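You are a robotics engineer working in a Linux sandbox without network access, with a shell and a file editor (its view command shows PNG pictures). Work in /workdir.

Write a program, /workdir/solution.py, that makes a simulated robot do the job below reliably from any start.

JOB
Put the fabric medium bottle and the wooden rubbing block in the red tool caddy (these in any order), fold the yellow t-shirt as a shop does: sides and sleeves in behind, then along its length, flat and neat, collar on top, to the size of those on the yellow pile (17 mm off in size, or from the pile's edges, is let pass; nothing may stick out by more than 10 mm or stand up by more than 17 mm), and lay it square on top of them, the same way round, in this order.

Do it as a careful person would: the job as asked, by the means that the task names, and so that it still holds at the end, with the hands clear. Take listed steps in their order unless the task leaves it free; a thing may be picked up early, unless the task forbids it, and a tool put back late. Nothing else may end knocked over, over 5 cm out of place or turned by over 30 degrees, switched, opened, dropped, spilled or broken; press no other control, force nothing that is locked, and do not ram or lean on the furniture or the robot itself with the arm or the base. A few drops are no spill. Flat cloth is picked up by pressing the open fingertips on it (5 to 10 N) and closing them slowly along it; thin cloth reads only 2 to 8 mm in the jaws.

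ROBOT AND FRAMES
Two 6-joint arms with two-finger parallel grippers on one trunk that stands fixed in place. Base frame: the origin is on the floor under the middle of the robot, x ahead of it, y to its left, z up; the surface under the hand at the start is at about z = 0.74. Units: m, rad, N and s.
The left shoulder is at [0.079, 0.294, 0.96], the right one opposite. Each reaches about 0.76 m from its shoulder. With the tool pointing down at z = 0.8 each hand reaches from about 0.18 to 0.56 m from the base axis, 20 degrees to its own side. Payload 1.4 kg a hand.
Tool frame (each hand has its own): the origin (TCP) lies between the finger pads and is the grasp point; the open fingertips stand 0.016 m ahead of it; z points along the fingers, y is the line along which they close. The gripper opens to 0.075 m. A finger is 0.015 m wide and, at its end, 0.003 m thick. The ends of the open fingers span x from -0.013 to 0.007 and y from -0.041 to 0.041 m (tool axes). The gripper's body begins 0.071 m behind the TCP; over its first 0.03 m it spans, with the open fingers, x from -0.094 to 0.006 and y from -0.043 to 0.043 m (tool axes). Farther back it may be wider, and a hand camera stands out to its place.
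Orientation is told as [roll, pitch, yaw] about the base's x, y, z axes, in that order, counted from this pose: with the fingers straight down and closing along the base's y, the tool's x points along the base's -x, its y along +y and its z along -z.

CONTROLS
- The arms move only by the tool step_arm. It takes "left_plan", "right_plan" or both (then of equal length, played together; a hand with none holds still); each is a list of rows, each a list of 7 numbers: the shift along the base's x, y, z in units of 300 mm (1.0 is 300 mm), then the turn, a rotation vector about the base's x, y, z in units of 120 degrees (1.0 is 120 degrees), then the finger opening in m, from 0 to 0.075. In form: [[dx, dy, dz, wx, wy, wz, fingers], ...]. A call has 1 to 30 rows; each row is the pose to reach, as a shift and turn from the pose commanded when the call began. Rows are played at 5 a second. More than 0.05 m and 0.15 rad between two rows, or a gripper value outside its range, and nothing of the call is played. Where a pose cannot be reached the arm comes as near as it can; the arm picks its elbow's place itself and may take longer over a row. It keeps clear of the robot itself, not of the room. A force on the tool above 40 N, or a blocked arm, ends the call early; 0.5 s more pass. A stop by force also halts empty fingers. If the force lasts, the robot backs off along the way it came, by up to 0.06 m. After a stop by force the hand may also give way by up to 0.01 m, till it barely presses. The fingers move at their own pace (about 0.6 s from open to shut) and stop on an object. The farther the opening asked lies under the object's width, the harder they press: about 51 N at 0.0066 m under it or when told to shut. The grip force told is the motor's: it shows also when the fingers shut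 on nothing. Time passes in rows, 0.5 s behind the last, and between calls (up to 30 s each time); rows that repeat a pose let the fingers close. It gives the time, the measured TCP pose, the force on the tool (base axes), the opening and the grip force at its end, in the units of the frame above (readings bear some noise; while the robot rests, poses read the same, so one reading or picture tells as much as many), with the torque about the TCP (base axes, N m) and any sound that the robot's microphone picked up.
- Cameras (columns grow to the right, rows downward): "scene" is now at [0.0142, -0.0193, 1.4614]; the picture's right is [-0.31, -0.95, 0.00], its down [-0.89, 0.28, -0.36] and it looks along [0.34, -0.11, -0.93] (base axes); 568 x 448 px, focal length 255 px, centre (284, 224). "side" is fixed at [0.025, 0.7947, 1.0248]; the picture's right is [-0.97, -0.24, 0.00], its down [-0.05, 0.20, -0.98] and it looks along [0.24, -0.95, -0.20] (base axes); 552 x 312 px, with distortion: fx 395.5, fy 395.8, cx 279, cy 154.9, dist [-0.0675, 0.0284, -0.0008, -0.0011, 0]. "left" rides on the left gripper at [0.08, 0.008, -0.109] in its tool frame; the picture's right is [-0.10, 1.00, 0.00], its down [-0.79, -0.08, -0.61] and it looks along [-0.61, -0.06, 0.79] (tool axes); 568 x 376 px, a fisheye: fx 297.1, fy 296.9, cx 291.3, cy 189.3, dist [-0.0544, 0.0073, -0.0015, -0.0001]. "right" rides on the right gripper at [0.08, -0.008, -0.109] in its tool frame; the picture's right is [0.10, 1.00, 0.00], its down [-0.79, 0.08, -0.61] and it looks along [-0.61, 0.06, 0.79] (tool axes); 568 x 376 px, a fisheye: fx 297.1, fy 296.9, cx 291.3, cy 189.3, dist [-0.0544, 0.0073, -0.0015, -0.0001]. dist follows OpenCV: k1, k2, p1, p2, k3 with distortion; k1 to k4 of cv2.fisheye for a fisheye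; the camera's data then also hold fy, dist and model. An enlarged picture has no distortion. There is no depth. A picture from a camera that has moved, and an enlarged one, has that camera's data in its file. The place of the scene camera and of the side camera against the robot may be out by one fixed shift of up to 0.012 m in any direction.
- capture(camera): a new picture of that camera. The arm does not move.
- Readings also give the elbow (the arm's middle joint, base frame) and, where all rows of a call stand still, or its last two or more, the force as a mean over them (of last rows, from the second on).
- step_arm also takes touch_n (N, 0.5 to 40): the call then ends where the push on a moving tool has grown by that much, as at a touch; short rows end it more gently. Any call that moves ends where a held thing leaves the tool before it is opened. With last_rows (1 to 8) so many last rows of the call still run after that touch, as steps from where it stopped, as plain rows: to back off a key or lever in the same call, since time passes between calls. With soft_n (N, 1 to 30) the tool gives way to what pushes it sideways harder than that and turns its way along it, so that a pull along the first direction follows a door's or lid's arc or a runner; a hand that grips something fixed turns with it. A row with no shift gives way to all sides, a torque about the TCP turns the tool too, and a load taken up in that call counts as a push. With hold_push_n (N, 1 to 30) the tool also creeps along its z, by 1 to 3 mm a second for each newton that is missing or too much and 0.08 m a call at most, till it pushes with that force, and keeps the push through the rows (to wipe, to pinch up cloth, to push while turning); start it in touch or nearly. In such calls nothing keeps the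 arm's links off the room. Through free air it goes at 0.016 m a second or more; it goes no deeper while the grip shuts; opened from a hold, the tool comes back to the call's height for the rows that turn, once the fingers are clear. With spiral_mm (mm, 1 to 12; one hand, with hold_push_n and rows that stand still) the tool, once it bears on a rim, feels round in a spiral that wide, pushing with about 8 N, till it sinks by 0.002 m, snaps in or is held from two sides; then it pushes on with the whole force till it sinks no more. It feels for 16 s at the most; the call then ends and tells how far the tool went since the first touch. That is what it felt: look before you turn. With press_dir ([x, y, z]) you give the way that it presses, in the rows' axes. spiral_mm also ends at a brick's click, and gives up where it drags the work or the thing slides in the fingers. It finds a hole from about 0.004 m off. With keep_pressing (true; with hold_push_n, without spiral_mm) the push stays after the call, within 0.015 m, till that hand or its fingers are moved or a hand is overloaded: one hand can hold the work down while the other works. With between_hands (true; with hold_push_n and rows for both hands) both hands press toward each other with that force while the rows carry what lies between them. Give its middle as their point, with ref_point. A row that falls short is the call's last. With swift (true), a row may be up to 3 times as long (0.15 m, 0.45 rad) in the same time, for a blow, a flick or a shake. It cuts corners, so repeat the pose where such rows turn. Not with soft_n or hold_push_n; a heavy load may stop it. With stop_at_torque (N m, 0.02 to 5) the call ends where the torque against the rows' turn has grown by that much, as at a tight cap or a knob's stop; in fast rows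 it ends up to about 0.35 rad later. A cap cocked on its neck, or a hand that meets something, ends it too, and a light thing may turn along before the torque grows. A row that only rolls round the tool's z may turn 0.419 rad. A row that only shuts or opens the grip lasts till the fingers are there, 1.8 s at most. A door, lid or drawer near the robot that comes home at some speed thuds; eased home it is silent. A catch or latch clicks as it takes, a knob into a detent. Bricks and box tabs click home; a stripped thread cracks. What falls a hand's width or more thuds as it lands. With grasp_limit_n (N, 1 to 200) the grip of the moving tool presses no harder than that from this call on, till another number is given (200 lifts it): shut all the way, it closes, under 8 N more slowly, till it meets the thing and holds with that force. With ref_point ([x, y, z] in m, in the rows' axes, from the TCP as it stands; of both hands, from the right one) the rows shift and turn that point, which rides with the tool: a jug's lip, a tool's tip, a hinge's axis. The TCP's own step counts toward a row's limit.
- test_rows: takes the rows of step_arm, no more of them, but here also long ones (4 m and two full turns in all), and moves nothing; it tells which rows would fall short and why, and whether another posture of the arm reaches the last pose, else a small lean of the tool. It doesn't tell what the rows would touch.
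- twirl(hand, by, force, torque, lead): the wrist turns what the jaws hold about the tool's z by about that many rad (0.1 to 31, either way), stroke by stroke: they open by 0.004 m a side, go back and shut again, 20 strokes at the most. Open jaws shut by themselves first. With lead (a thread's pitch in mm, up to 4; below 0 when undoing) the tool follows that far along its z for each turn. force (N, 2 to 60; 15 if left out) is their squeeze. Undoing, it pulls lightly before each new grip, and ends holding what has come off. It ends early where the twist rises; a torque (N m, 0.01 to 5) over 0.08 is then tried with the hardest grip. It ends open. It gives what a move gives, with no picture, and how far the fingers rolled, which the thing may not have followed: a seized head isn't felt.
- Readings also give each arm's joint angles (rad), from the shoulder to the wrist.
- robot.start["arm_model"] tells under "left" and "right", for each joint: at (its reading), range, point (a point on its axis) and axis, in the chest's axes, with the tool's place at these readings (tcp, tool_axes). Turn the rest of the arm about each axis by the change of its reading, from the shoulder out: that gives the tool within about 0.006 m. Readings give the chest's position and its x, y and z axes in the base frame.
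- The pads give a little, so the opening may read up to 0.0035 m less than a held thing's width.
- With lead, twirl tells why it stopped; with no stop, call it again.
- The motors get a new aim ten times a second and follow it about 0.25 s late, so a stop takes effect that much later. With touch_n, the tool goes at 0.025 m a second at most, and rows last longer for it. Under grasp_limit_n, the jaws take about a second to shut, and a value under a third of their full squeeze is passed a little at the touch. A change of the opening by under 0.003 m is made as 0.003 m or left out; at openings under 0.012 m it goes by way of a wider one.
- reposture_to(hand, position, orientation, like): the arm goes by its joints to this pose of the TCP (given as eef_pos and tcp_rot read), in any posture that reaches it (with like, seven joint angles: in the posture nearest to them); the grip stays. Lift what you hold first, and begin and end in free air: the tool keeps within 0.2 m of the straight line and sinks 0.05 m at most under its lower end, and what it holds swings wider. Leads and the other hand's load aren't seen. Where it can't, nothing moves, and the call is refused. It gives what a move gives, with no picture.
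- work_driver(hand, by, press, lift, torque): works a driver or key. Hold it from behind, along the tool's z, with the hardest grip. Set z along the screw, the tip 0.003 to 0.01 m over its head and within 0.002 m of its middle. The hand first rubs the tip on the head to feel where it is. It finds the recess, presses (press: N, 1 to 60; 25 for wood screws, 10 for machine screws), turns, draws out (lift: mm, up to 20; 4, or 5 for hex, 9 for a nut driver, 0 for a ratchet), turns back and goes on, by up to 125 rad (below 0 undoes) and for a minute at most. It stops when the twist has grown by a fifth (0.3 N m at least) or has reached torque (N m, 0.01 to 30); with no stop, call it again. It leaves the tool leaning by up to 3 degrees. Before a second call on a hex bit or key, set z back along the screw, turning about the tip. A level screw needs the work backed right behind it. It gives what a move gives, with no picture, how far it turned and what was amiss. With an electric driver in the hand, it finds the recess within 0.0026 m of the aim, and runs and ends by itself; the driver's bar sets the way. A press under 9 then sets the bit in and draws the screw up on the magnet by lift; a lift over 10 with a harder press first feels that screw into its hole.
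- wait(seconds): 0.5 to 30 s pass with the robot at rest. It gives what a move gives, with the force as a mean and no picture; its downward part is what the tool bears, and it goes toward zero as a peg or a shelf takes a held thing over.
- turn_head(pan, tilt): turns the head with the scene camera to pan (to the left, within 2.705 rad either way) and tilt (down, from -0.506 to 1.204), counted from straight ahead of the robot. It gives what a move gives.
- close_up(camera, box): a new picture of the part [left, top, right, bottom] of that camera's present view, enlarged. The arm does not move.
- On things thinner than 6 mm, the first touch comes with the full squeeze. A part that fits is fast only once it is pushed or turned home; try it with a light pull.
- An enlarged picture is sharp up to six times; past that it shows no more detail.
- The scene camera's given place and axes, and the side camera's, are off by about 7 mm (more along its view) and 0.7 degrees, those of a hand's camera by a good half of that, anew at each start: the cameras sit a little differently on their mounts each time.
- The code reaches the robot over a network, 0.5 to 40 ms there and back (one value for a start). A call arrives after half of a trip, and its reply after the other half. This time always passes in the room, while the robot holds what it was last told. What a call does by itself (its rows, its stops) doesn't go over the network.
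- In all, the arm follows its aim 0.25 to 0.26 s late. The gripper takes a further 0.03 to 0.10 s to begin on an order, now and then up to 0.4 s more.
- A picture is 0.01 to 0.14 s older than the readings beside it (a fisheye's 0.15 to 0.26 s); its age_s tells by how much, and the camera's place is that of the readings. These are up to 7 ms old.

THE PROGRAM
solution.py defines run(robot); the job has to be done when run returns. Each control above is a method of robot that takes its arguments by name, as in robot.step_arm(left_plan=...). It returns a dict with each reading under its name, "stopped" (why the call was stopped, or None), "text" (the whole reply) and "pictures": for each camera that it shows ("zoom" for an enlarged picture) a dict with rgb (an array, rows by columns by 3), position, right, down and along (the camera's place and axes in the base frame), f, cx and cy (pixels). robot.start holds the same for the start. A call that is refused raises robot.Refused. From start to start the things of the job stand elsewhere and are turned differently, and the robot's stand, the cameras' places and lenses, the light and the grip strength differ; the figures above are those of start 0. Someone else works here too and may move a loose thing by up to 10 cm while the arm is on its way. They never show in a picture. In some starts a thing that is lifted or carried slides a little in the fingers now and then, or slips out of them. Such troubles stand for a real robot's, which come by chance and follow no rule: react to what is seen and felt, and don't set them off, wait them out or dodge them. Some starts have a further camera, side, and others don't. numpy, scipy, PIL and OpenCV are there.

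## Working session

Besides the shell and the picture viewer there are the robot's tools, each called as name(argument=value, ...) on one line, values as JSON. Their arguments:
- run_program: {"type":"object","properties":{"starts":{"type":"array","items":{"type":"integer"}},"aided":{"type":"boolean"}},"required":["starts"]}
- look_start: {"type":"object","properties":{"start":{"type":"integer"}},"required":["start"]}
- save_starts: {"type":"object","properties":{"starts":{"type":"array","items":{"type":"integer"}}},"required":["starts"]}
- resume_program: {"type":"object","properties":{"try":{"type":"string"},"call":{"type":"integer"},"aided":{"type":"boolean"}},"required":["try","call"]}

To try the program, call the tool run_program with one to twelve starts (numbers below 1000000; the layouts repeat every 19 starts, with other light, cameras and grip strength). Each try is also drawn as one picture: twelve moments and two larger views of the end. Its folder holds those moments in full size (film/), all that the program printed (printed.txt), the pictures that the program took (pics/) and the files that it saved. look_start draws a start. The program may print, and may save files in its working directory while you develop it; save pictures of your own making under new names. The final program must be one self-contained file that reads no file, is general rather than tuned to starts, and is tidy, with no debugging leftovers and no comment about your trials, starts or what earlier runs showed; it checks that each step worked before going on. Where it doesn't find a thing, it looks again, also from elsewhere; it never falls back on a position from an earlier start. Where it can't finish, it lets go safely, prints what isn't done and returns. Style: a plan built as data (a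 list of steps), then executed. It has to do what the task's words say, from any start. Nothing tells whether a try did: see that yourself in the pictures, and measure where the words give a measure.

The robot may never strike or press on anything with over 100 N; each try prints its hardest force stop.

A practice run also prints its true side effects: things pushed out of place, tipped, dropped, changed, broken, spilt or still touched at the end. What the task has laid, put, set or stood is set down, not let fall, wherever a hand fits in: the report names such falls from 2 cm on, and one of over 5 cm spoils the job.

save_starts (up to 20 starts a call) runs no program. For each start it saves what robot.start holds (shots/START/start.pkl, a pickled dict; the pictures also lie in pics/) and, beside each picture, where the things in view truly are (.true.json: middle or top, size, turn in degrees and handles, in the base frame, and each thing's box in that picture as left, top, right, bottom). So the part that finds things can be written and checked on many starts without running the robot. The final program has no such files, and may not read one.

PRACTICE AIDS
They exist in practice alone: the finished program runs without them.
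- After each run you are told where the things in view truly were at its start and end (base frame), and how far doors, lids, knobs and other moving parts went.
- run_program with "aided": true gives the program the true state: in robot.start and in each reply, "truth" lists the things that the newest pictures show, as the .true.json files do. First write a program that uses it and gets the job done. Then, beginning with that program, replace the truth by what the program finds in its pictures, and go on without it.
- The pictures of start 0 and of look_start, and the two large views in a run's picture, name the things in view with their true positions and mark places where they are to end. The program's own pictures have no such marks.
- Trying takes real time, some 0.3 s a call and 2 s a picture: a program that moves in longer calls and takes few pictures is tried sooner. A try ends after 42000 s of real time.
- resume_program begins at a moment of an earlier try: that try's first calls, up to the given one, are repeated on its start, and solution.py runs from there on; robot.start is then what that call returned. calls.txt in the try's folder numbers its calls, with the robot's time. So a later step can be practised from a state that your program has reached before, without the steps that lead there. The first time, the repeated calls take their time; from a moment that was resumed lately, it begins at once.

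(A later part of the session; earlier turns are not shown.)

View /workdir/dev/t.png

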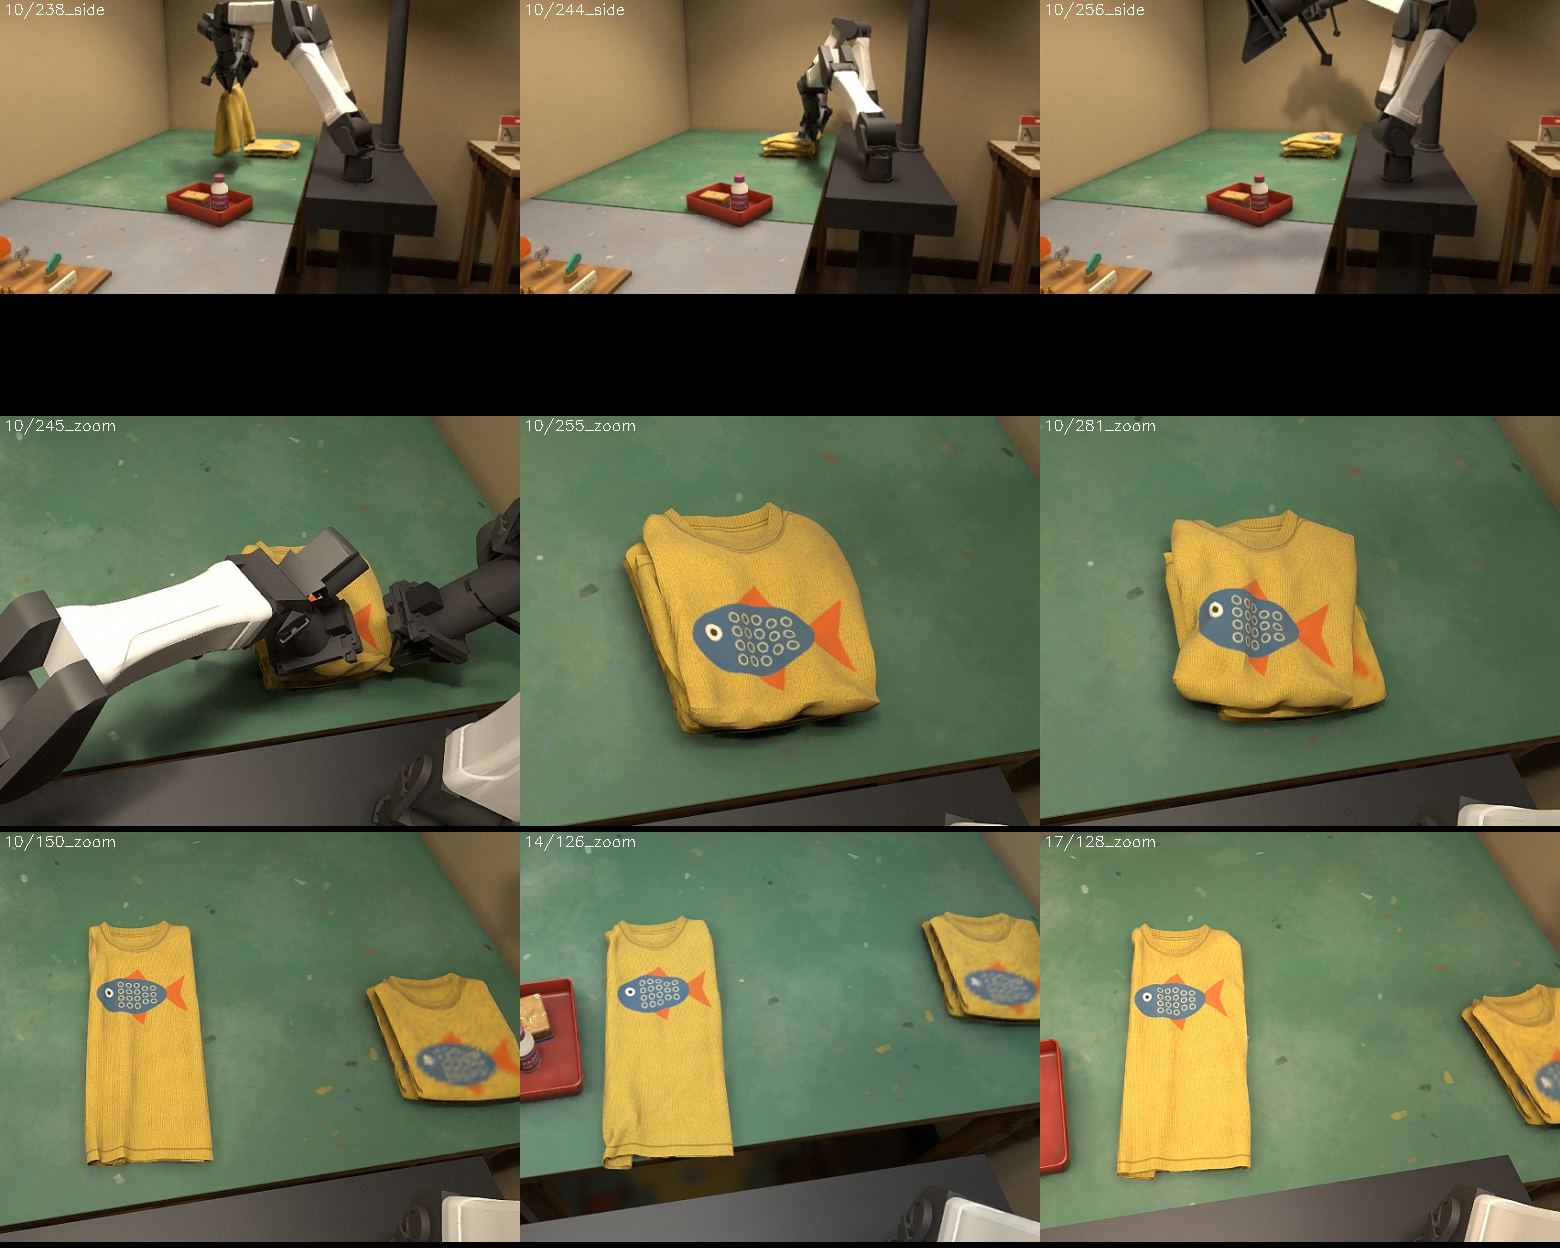

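```bash
cd /workdir; cat src/a_head.py src/b_view.py src/c_find.py
```

```text
"""Put the bottle and the block in the caddy, fold the t-shirt and lay it on the pile.

The shirt lies face up, so each fold is made by pinching its line at both ends, lifting it until
the part to be hidden hangs free, and laying the line down over that part. The last fold needs
both hands over the pile, so the pile is drawn in for it and slid back to its place afterwards.

Points are in the base frame, in metres; angles are in degrees.
"""
import copy
import itertools
from dataclasses import dataclass, replace

import cv2
import numpy as np
from scipy import ndimage
from scipy.spatial import cKDTree
from scipy.spatial.transform import Rotation

HANDS = ("left", "right")
SIDES = {"left": 1, "right": -1}
UP = np.array([0.0, 0.0, 1.0])
LEVEL = np.diag([1.0, 1.0, 0.0])
CORNERS = np.array([(0.5, 0.5), (0.5, -0.5), (-0.5, -0.5), (-0.5, 0.5)])

TABLE_Z = 0.74
CLOTH_Z = 0.743
PILE_Z = 0.78
TABLE_AREA = (0.15, 0.90, -0.85, 0.45)


class Trouble(Exception):
    """A step did not work and cannot be put right."""


# ---------------------------------------------------------------- geometry

def unit(angle):
    return np.array([np.cos(np.radians(angle)), np.sin(np.radians(angle))])


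def heading(vector):
    return float(np.degrees(np.arctan2(vector[1], vector[0])))


def raised(points, z):
    """Plane points at height z."""
    points = np.asarray(points, float)[..., :2]
    return np.concatenate([points, np.full(points.shape[:-1] + (1,), z)], -1)


def box_round(points, margin):
    """(least x, greatest x, least y, greatest y) round some points."""
    points = np.atleast_2d(points)[:, :2]
    low, high = points.min(0) - margin, points.max(0) + margin
    return low[0], high[0], low[1], high[1]


def trace(corners, step=0.002):
    """Closely spaced points along a line of corners."""
    corners = np.asarray(corners)
    return np.vstack([np.linspace(a, b, 1 + int(np.linalg.norm(b - a) / step), endpoint=False)
                      for a, b in zip(corners, corners[1:])])


@dataclass(frozen=True)
class Frame:
    """A place on the table with a direction: u runs along it, v to the left of it."""
    origin: np.ndarray
    angle: float

    @property
    def axes(self):
        return np.array([unit(self.angle), unit(self.angle + 90)])

    def at(self, uv):
        return self.origin + np.asarray(uv, float) @ self.axes

    def local(self, points):
        return (np.asarray(points, float)[..., :2] - self.origin) @ self.axes.T

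    def shifted(self, uv):
        return Frame(self.at(uv), self.angle)

    def place(self, outline):
        """Points (u, v, z) in space."""
        return np.column_stack([self.at(outline[:, :2]), outline[:, 2]])


def rectangle(points):
    """The least rectangle round some points: its frame (u along the longer side), length and width."""
    centre, size, angle = cv2.minAreaRect((points * 1000).astype(np.float32))
    if size[0] < size[1]:
        size, angle = size[::-1], angle + 90
    return Frame(np.array(centre) / 1000, (angle + 90) % 180 - 90), size[0] / 1000, size[1] / 1000


# ---------------------------------------------------------------- pictures

# Each colour is a test on log(red / green) and log(green / blue), balanced on the green table top.
TABLE_COLOUR = (-0.28, 0.28)
COLOURS = {
    "table": lambda red, yellow: (red < -0.11) & (yellow > 0.08) & (yellow < 0.55),
    "cool": lambda red, yellow: (red < -0.08) & (yellow < 0.55),
    "cloth": lambda red, yellow: (red > -0.1) & (yellow > 0.54) & (yellow - red > 0.42),
    "orange": lambda red, yellow: (red > 0.3) & (yellow > 0.45),
    "print": lambda red, yellow: (red < 0.12) & (yellow < 0.28),
    "caddy": lambda red, yellow: (red > 0.55) & (yellow > -0.05) & (yellow < 0.55),
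    "cap": lambda red, yellow: (red > 0.22) & (yellow < -0.04),
    "wood": lambda red, yellow: (red > 0.04) & (red < 0.55) & (yellow > 0.24) & (yellow < 0.66) & (abs(yellow - red - 0.26) < 0.26),
}


def down_to(rise, rays):
    """How far some rays have gone in the plane when they have risen by so much."""
    return rays[..., :2] * rise / np.minimum(rays[..., 2:], -1e-3)


class View:
    """A picture with its camera."""

    def __init__(self, picture):
        self.position = np.array(picture["position"], float)
        self.axes = np.array([picture[name] for name in ("right", "down", "along")], float)
        self.focal = np.array([picture["f"], picture.get("fy", picture["f"])], float)
        self.centre = np.array([picture["cx"], picture["cy"]], float)
        self.fisheye = picture["dist"] if picture.get("model") == "fisheye" else None
        logs = np.log(cv2.GaussianBlur(np.asarray(picture["rgb"], np.float32), (0, 0), 0.9) + 4)
        self.light = logs.mean(2)
        self.redness = logs[..., 0] - logs[..., 1]
        self.yellowness = logs[..., 1] - logs[..., 2]
        table = self.colour("table")
        if table.mean() > 0.02:
            self.redness += TABLE_COLOUR[0] - np.median(self.redness[table])
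            self.yellowness += TABLE_COLOUR[1] - np.median(self.yellowness[table])
        overexposed = logs[..., 0] > np.log(252)
        self.redness[overexposed] = np.maximum(self.redness[overexposed], 0.1)

    def moved(self, motion, about):
        """The same picture, its camera shifted by motion[:3] and turned about a point by motion[3:]."""
        turn = Rotation.from_rotvec(motion[3:]).as_matrix()
        view = copy.copy(self)
        view.position = about + turn @ (self.position - about) + motion[:3]
        view.axes = self.axes @ turn.T
        return view

    def _lens(self, angle):
        return angle * (1 + sum(k * angle ** (2 * i + 2) for i, k in enumerate(self.fisheye)))

    def project(self, points):
        seen = (np.asarray(points, float) - self.position) @ self.axes.T
        if self.fisheye is None:
            return self.centre + self.focal * seen[..., :2] / np.maximum(seen[..., 2:], 1e-4)
        radius = np.linalg.norm(seen[..., :2], axis=-1, keepdims=True) + 1e-12
        angle = np.minimum(np.arctan2(radius, seen[..., 2:]), 1.6)
        return self.centre + self.focal * seen[..., :2] / radius * self._lens(angle)

    def rays(self, pixels):
        """The directions in which some pixels look."""
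        rays = (pixels - self.centre) / self.focal
        if self.fisheye is None:
            return raised(rays, 1.0) @ self.axes
        radius = np.linalg.norm(rays, axis=-1, keepdims=True) + 1e-12
        angles = np.linspace(0, 1.6, 400)
        angle = np.interp(radius, self._lens(angles), angles)
        return np.concatenate([rays / radius * np.sin(angle), np.cos(angle)], -1) @ self.axes

    def ground(self, pixels, z):
        """Where the rays of some pixels meet the level z."""
        return self.position[:2] + down_to(z - self.position[2], self.rays(pixels))

    def sample(self, image, points):
        """What an image of this view holds at some points in space."""
        columns, rows = self.project(points).astype(int).T
        return image.take(np.ravel_multi_index((rows, columns), image.shape, mode="clip"))

    def colour(self, name):
        """The pixels of one of the COLOURS."""
        return COLOURS[name](self.redness, self.yellowness) & (self.light > np.log(24))

    def patches(self, mask, box, heights, least_area, cell=0.001):
        """Connected sets of plane points that show on the mask at all the heights, the largest first."""
        grid = np.stack(np.meshgrid(np.arange(box[0], box[1], cell), np.arange(box[2], box[3], cell),
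                                    indexing="ij"), -1)
        mask = mask.astype(np.float32)
        hit = np.ones(grid.shape[:2], bool)
        for z in heights:
            pixels = (self.project(raised(grid, z)) - 0.5).astype(np.float32)
            hit &= cv2.remap(mask, pixels[..., 0], pixels[..., 1], cv2.INTER_LINEAR) > 0.5
        hit = ndimage.binary_opening(ndimage.binary_fill_holes(hit), iterations=2)
        labels, _ = ndimage.label(hit)
        areas = np.bincount(labels.ravel())[1:] * cell ** 2
        return [grid[labels == k + 1] for k in np.argsort(-areas) if areas[k] >= least_area]

    def cloth_edges(self):
        """Sub-pixel points where the yellow cloth meets the green table or the blue print."""
        yellow = ndimage.binary_erosion(self.colour("cloth") & (self.light > np.log(45)), iterations=2)
        if not yellow.any():
            return np.zeros((0, 2))
        warmth = self.redness + self.yellowness
        level = warmth - np.median(warmth[yellow]) + 0.5
        cool = ndimage.binary_erosion(self.colour("cool"))
        near = ndimage.maximum_filter(yellow, 13) & ndimage.maximum_filter(cool, 13)
        here, found = level[:-1, :-1], []
        for step, there in (((1, 0), level[:-1, 1:]), ((0, 1), level[1:, :-1])):
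            rows, columns = np.nonzero((here * there < 0) & near[:-1, :-1])
            part = here[rows, columns] / (here[rows, columns] - there[rows, columns])
            found.append(np.stack([columns, rows], -1) + 0.5 + np.outer(part, step))
        return np.concatenate(found)


def rough_motions(view, edges, outline, about, spread):
    """Of many likely motions of a camera, the few that bring most edge pixels near an outline."""
    motions = np.random.default_rng(0).uniform(-3, 3, (1500, 6)) * np.where(np.array(spread) > 0.019, spread, 0)
    turns = Rotation.from_rotvec(motions[:, 3:]).as_matrix()
    places = (about + turns @ (view.position - about) + motions[:, :3])[:, None]
    rises = outline[:, 2].mean() - places[..., 2:]
    runs = down_to(rises, view.rays(edges[::1 + len(edges) // 150]) @ turns.transpose(0, 2, 1))
    gaps, _ = cKDTree(outline[:, :2]).query(places[..., :2] + runs, distance_upper_bound=0.06)
    angles = gaps / np.hypot(np.linalg.norm(runs, axis=2), rises[..., 0])
    costs = np.minimum(angles / 0.05, 1).mean(1) + 0.004 * np.square(motions / spread).sum(1)
    return motions[costs.argsort()[:4]]


def refined(motion, view, edges, outline, tangents, about, spread):
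    """The best motion near a given one, what it costs, and how many edge pixels it lays on the outline."""
    prior = 1 / np.square(spread)
    for slack in (14, 10, 7, 7, 5, 5, 3.5, 3.5, 2.5, 2.5):
        now = view.moved(motion, about)
        pixels = now.project(outline)
        gaps, nearest = cKDTree(pixels).query(edges)
        points, pixels = outline[nearest], pixels[nearest]
        along = now.project(points + tangents[nearest]) - pixels
        normals = along[:, ::-1] * [1, -1] / (np.linalg.norm(along, axis=1, keepdims=True) + 1e-9)
        misses = ((edges - pixels) * normals).sum(1)
        gaps = np.maximum(abs(misses), gaps - 4)
        slopes = np.stack([((view.moved(motion + nudge, about).project(points) - pixels) * normals).sum(1) / 1e-4
                           for nudge in np.eye(6) * 1e-4], 1)
        weights = (np.hypot(3.0, 0.008 * slopes[:, 2]) * (1 + (gaps / slack) ** 2)) ** -2
        motion = motion + np.linalg.solve(slopes.T @ (slopes * weights[:, None]) + np.diag(prior),
                                          slopes.T @ (weights * misses) - prior * motion)
    return motion, np.minimum(gaps / 5, 1).sum() + 2 * prior @ motion ** 2, 2 * int((gaps < 2.5).sum())


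def register(view, outline, about, spread):
    """The motion of a camera that lays an outline (points in space) on the cloth edges that it shows.

    spread says how far the camera may be off, for each of the six parts of the motion. Also
    returns the number of edge pixels that then lie on the outline.
    """
    edges = view.cloth_edges()[::2]
    if len(edges) < 20:
        return np.zeros(6), 0
    _, neighbours = cKDTree(outline).query(outline, 7)
    runs = outline[neighbours] - outline[neighbours].mean(1, keepdims=True)
    tangents = 0.001 * np.linalg.eigh(runs.transpose(0, 2, 1) @ runs)[1][..., -1]
    motion, _, matched = min((refined(start, view, edges, outline, tangents, about, spread)
                              for start in (np.zeros(6), *rough_motions(view, edges, outline, about, spread))),
                             key=lambda result: result[1])
    return motion, matched


def chart(view, box, z):
    """The cloth edges that a view shows inside a box, as points at height z."""
    points = view.ground(view.cloth_edges(), z)
    inside = (points > box[::2]).all(1) & (points < box[1::2]).all(1)
    _, firsts = np.unique(np.round(points[inside] / 0.0015), axis=0, return_index=True)
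    return raised(points[inside][firsts], z)


# ---------------------------------------------------------------- finding things

# The left half of the flat shirt: u from the hem to the collar, v from the middle line.
HALF_SHIRT = np.array([(0, 0), (0, 0.1665), (0.2605, 0.1665), (0.2463, 0.2037), (0.336, 0.26), (0.345, 0.255),
                       (0.398, 0.1645), (0.4263, 0.0943), (0.4364, 0.0683), (0.4496, 0.0544),
                       (0.438, 0.035), (0.434, 0)])
SHIRT_OUTLINE = raised(trace(np.vstack([HALF_SHIRT * [1, -1], HALF_SHIRT[-2::-1]])), CLOTH_Z)
SHIRT_MIDDLE, PRINT_ON_SHIRT = np.array([0.227, 0.0]), np.array([0.276, 0.017])

# A shirt of the pile, from its middle: its four sides and the oval of its print.
FOLDED_LENGTH, FOLDED_WIDTH = 0.227, 0.184
PRINT_ON_PILE, PRINT_RADII = np.array([-0.057, 0.017]), np.array([0.0355, 0.057])
CIRCLE = unit(np.arange(0, 360, 2)).T
PILE_FLANKS = {1: trace([(-0.1, 0.08), (0.085, 0.089)]),
               -1: trace([(-0.09, -0.087), (-0.07, -0.09), (-0.01, -0.094), (0.087, -0.091)])}
PILE_COLLAR = trace([(0.087, -0.091), (0.0914, -0.085), (0.099, -0.058), (0.109, -0.044), (0.102, -0.025),
                     (0.0974, 0.002), (0.102, 0.035), (0.1095, 0.053), (0.103, 0.06)])
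PILE_FOLD = trace([(-0.103, 0.08), (-0.109, 0.04), (-0.112, 0), (-0.109, -0.05), (-0.1, -0.082)])
PILE_TOP = np.vstack([raised(PILE_COLLAR, PILE_Z - 0.009), raised(PRINT_ON_PILE + CIRCLE * PRINT_RADII, PILE_Z - 0.002)])
# The pile's outline for the scene camera, and for a camera low on its left (1) or right (-1).
PILE_OUTLINE = np.vstack([PILE_TOP, raised(PILE_FLANKS[-1], PILE_Z - 0.009)])
PILE_FROM = {side: np.vstack([PILE_TOP, raised(PILE_FOLD, PILE_Z - 0.007), raised(PILE_FLANKS[-side], PILE_Z - 0.003),
                              raised(PILE_FLANKS[side], TABLE_Z + 0.006)]) for side in (1, -1)}

CADDY_SIZE, CADDY_HEIGHT = np.array([0.19, 0.13]), 0.04


def cloth_patches(view, box, heights, least_area, cell=0.001):
    cloth = view.colour("cloth") | view.colour("orange")
    if not cloth.any():
        return []
    lit = view.light > np.percentile(view.light[cloth], 75) - 1.0
    return view.patches(ndimage.binary_closing(cloth & lit, iterations=2), box, heights, least_area, cell)


def guess_shirt(view):
    """A rough frame for the flat shirt: the origin in the middle of the hem, u toward the collar."""
    patches = cloth_patches(view, TABLE_AREA, [CLOTH_Z], 0.12, cell=0.003)
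    if not patches:
        return None
    edges = cKDTree(chart(view, box_round(patches[0], 0.02), CLOTH_Z))
    frames = [Frame(patches[0].mean(0), angle).shifted(-SHIRT_MIDDLE) for angle in range(-180, 180, 4)]
    return min(frames, key=lambda frame: np.minimum(edges.query(frame.place(SHIRT_OUTLINE[::4]))[0], 0.03).mean())


def fit_outline(view, guess, outline, tilt=1e-4):
    """The frame in which an outline lies on the cloth, and the error in the camera's height and tilt that it shows."""
    motion, matched = register(view, guess.place(outline), view.position, [0.03, 0.03, tilt, tilt, tilt, 0.1])
    if matched < 200:
        return None
    turn, foot = -np.degrees(motion[5]), view.position[:2]
    frame = Frame(Frame(foot, turn).at(guess.origin - foot - motion[:2]), guess.angle + turn)
    return frame, motion * [0, 0, 1, 1, 1, 0]


def find_prints(view, box, z):
    """The frames of the blue ovals on the shirts' chests: u toward the collar, the long axis along v."""
    cloth = view.colour("cloth") | view.colour("orange")
    for oval in view.patches(ndimage.binary_closing(view.colour("print"), iterations=2), box, [z], 0.004):
        spreads, axes = np.linalg.eigh(np.cov(oval.T))
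        frame = Frame(oval.mean(0), (heading(axes[:, 0]) + 90) % 180 - 90)
        around = raised(frame.at(CIRCLE * (PRINT_RADII + 0.008)), z)
        if 4 * np.sqrt(spreads[1]) < 0.15 and view.sample(cloth, around).mean() > 0.7:
            yield frame


def find_caddy(view, box):
    for patch in view.patches(ndimage.binary_closing(view.colour("caddy"), iterations=3), box,
                              [TABLE_Z + 0.008, TABLE_Z + CADDY_HEIGHT - 0.002], 0.008, cell=0.002):
        frame, *size = rectangle(patch)
        if np.abs(size - CADDY_SIZE).max() < 0.028:
            return frame
    return None


def find_bottle(view, box):
    """The frame of the standing bottle, found by its cap, the brightest pink patch."""
    caps = [patch for patch in view.patches(view.colour("cap"), box, [TABLE_Z + 0.094, TABLE_Z + 0.1], 0.00015)
            if rectangle(patch)[1] < 0.04]
    caps.sort(key=lambda patch: view.sample(view.light, raised(patch, TABLE_Z + 0.1)).mean())
    return Frame(caps[-1].mean(0), 0.0) if caps else None


def find_block(view, box):
    """The frame of the block, u along its length."""
    wood = ndimage.binary_closing(view.colour("wood") & ~view.colour("cloth"), iterations=2)
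    for patch in view.patches(wood, box, [TABLE_Z + 0.024, TABLE_Z + 0.034], 0.0015):
        frame, length, width = rectangle(patch)
        if 0.05 < length < 0.09 and 0.028 < width < 0.058:
            return frame
    return None
```

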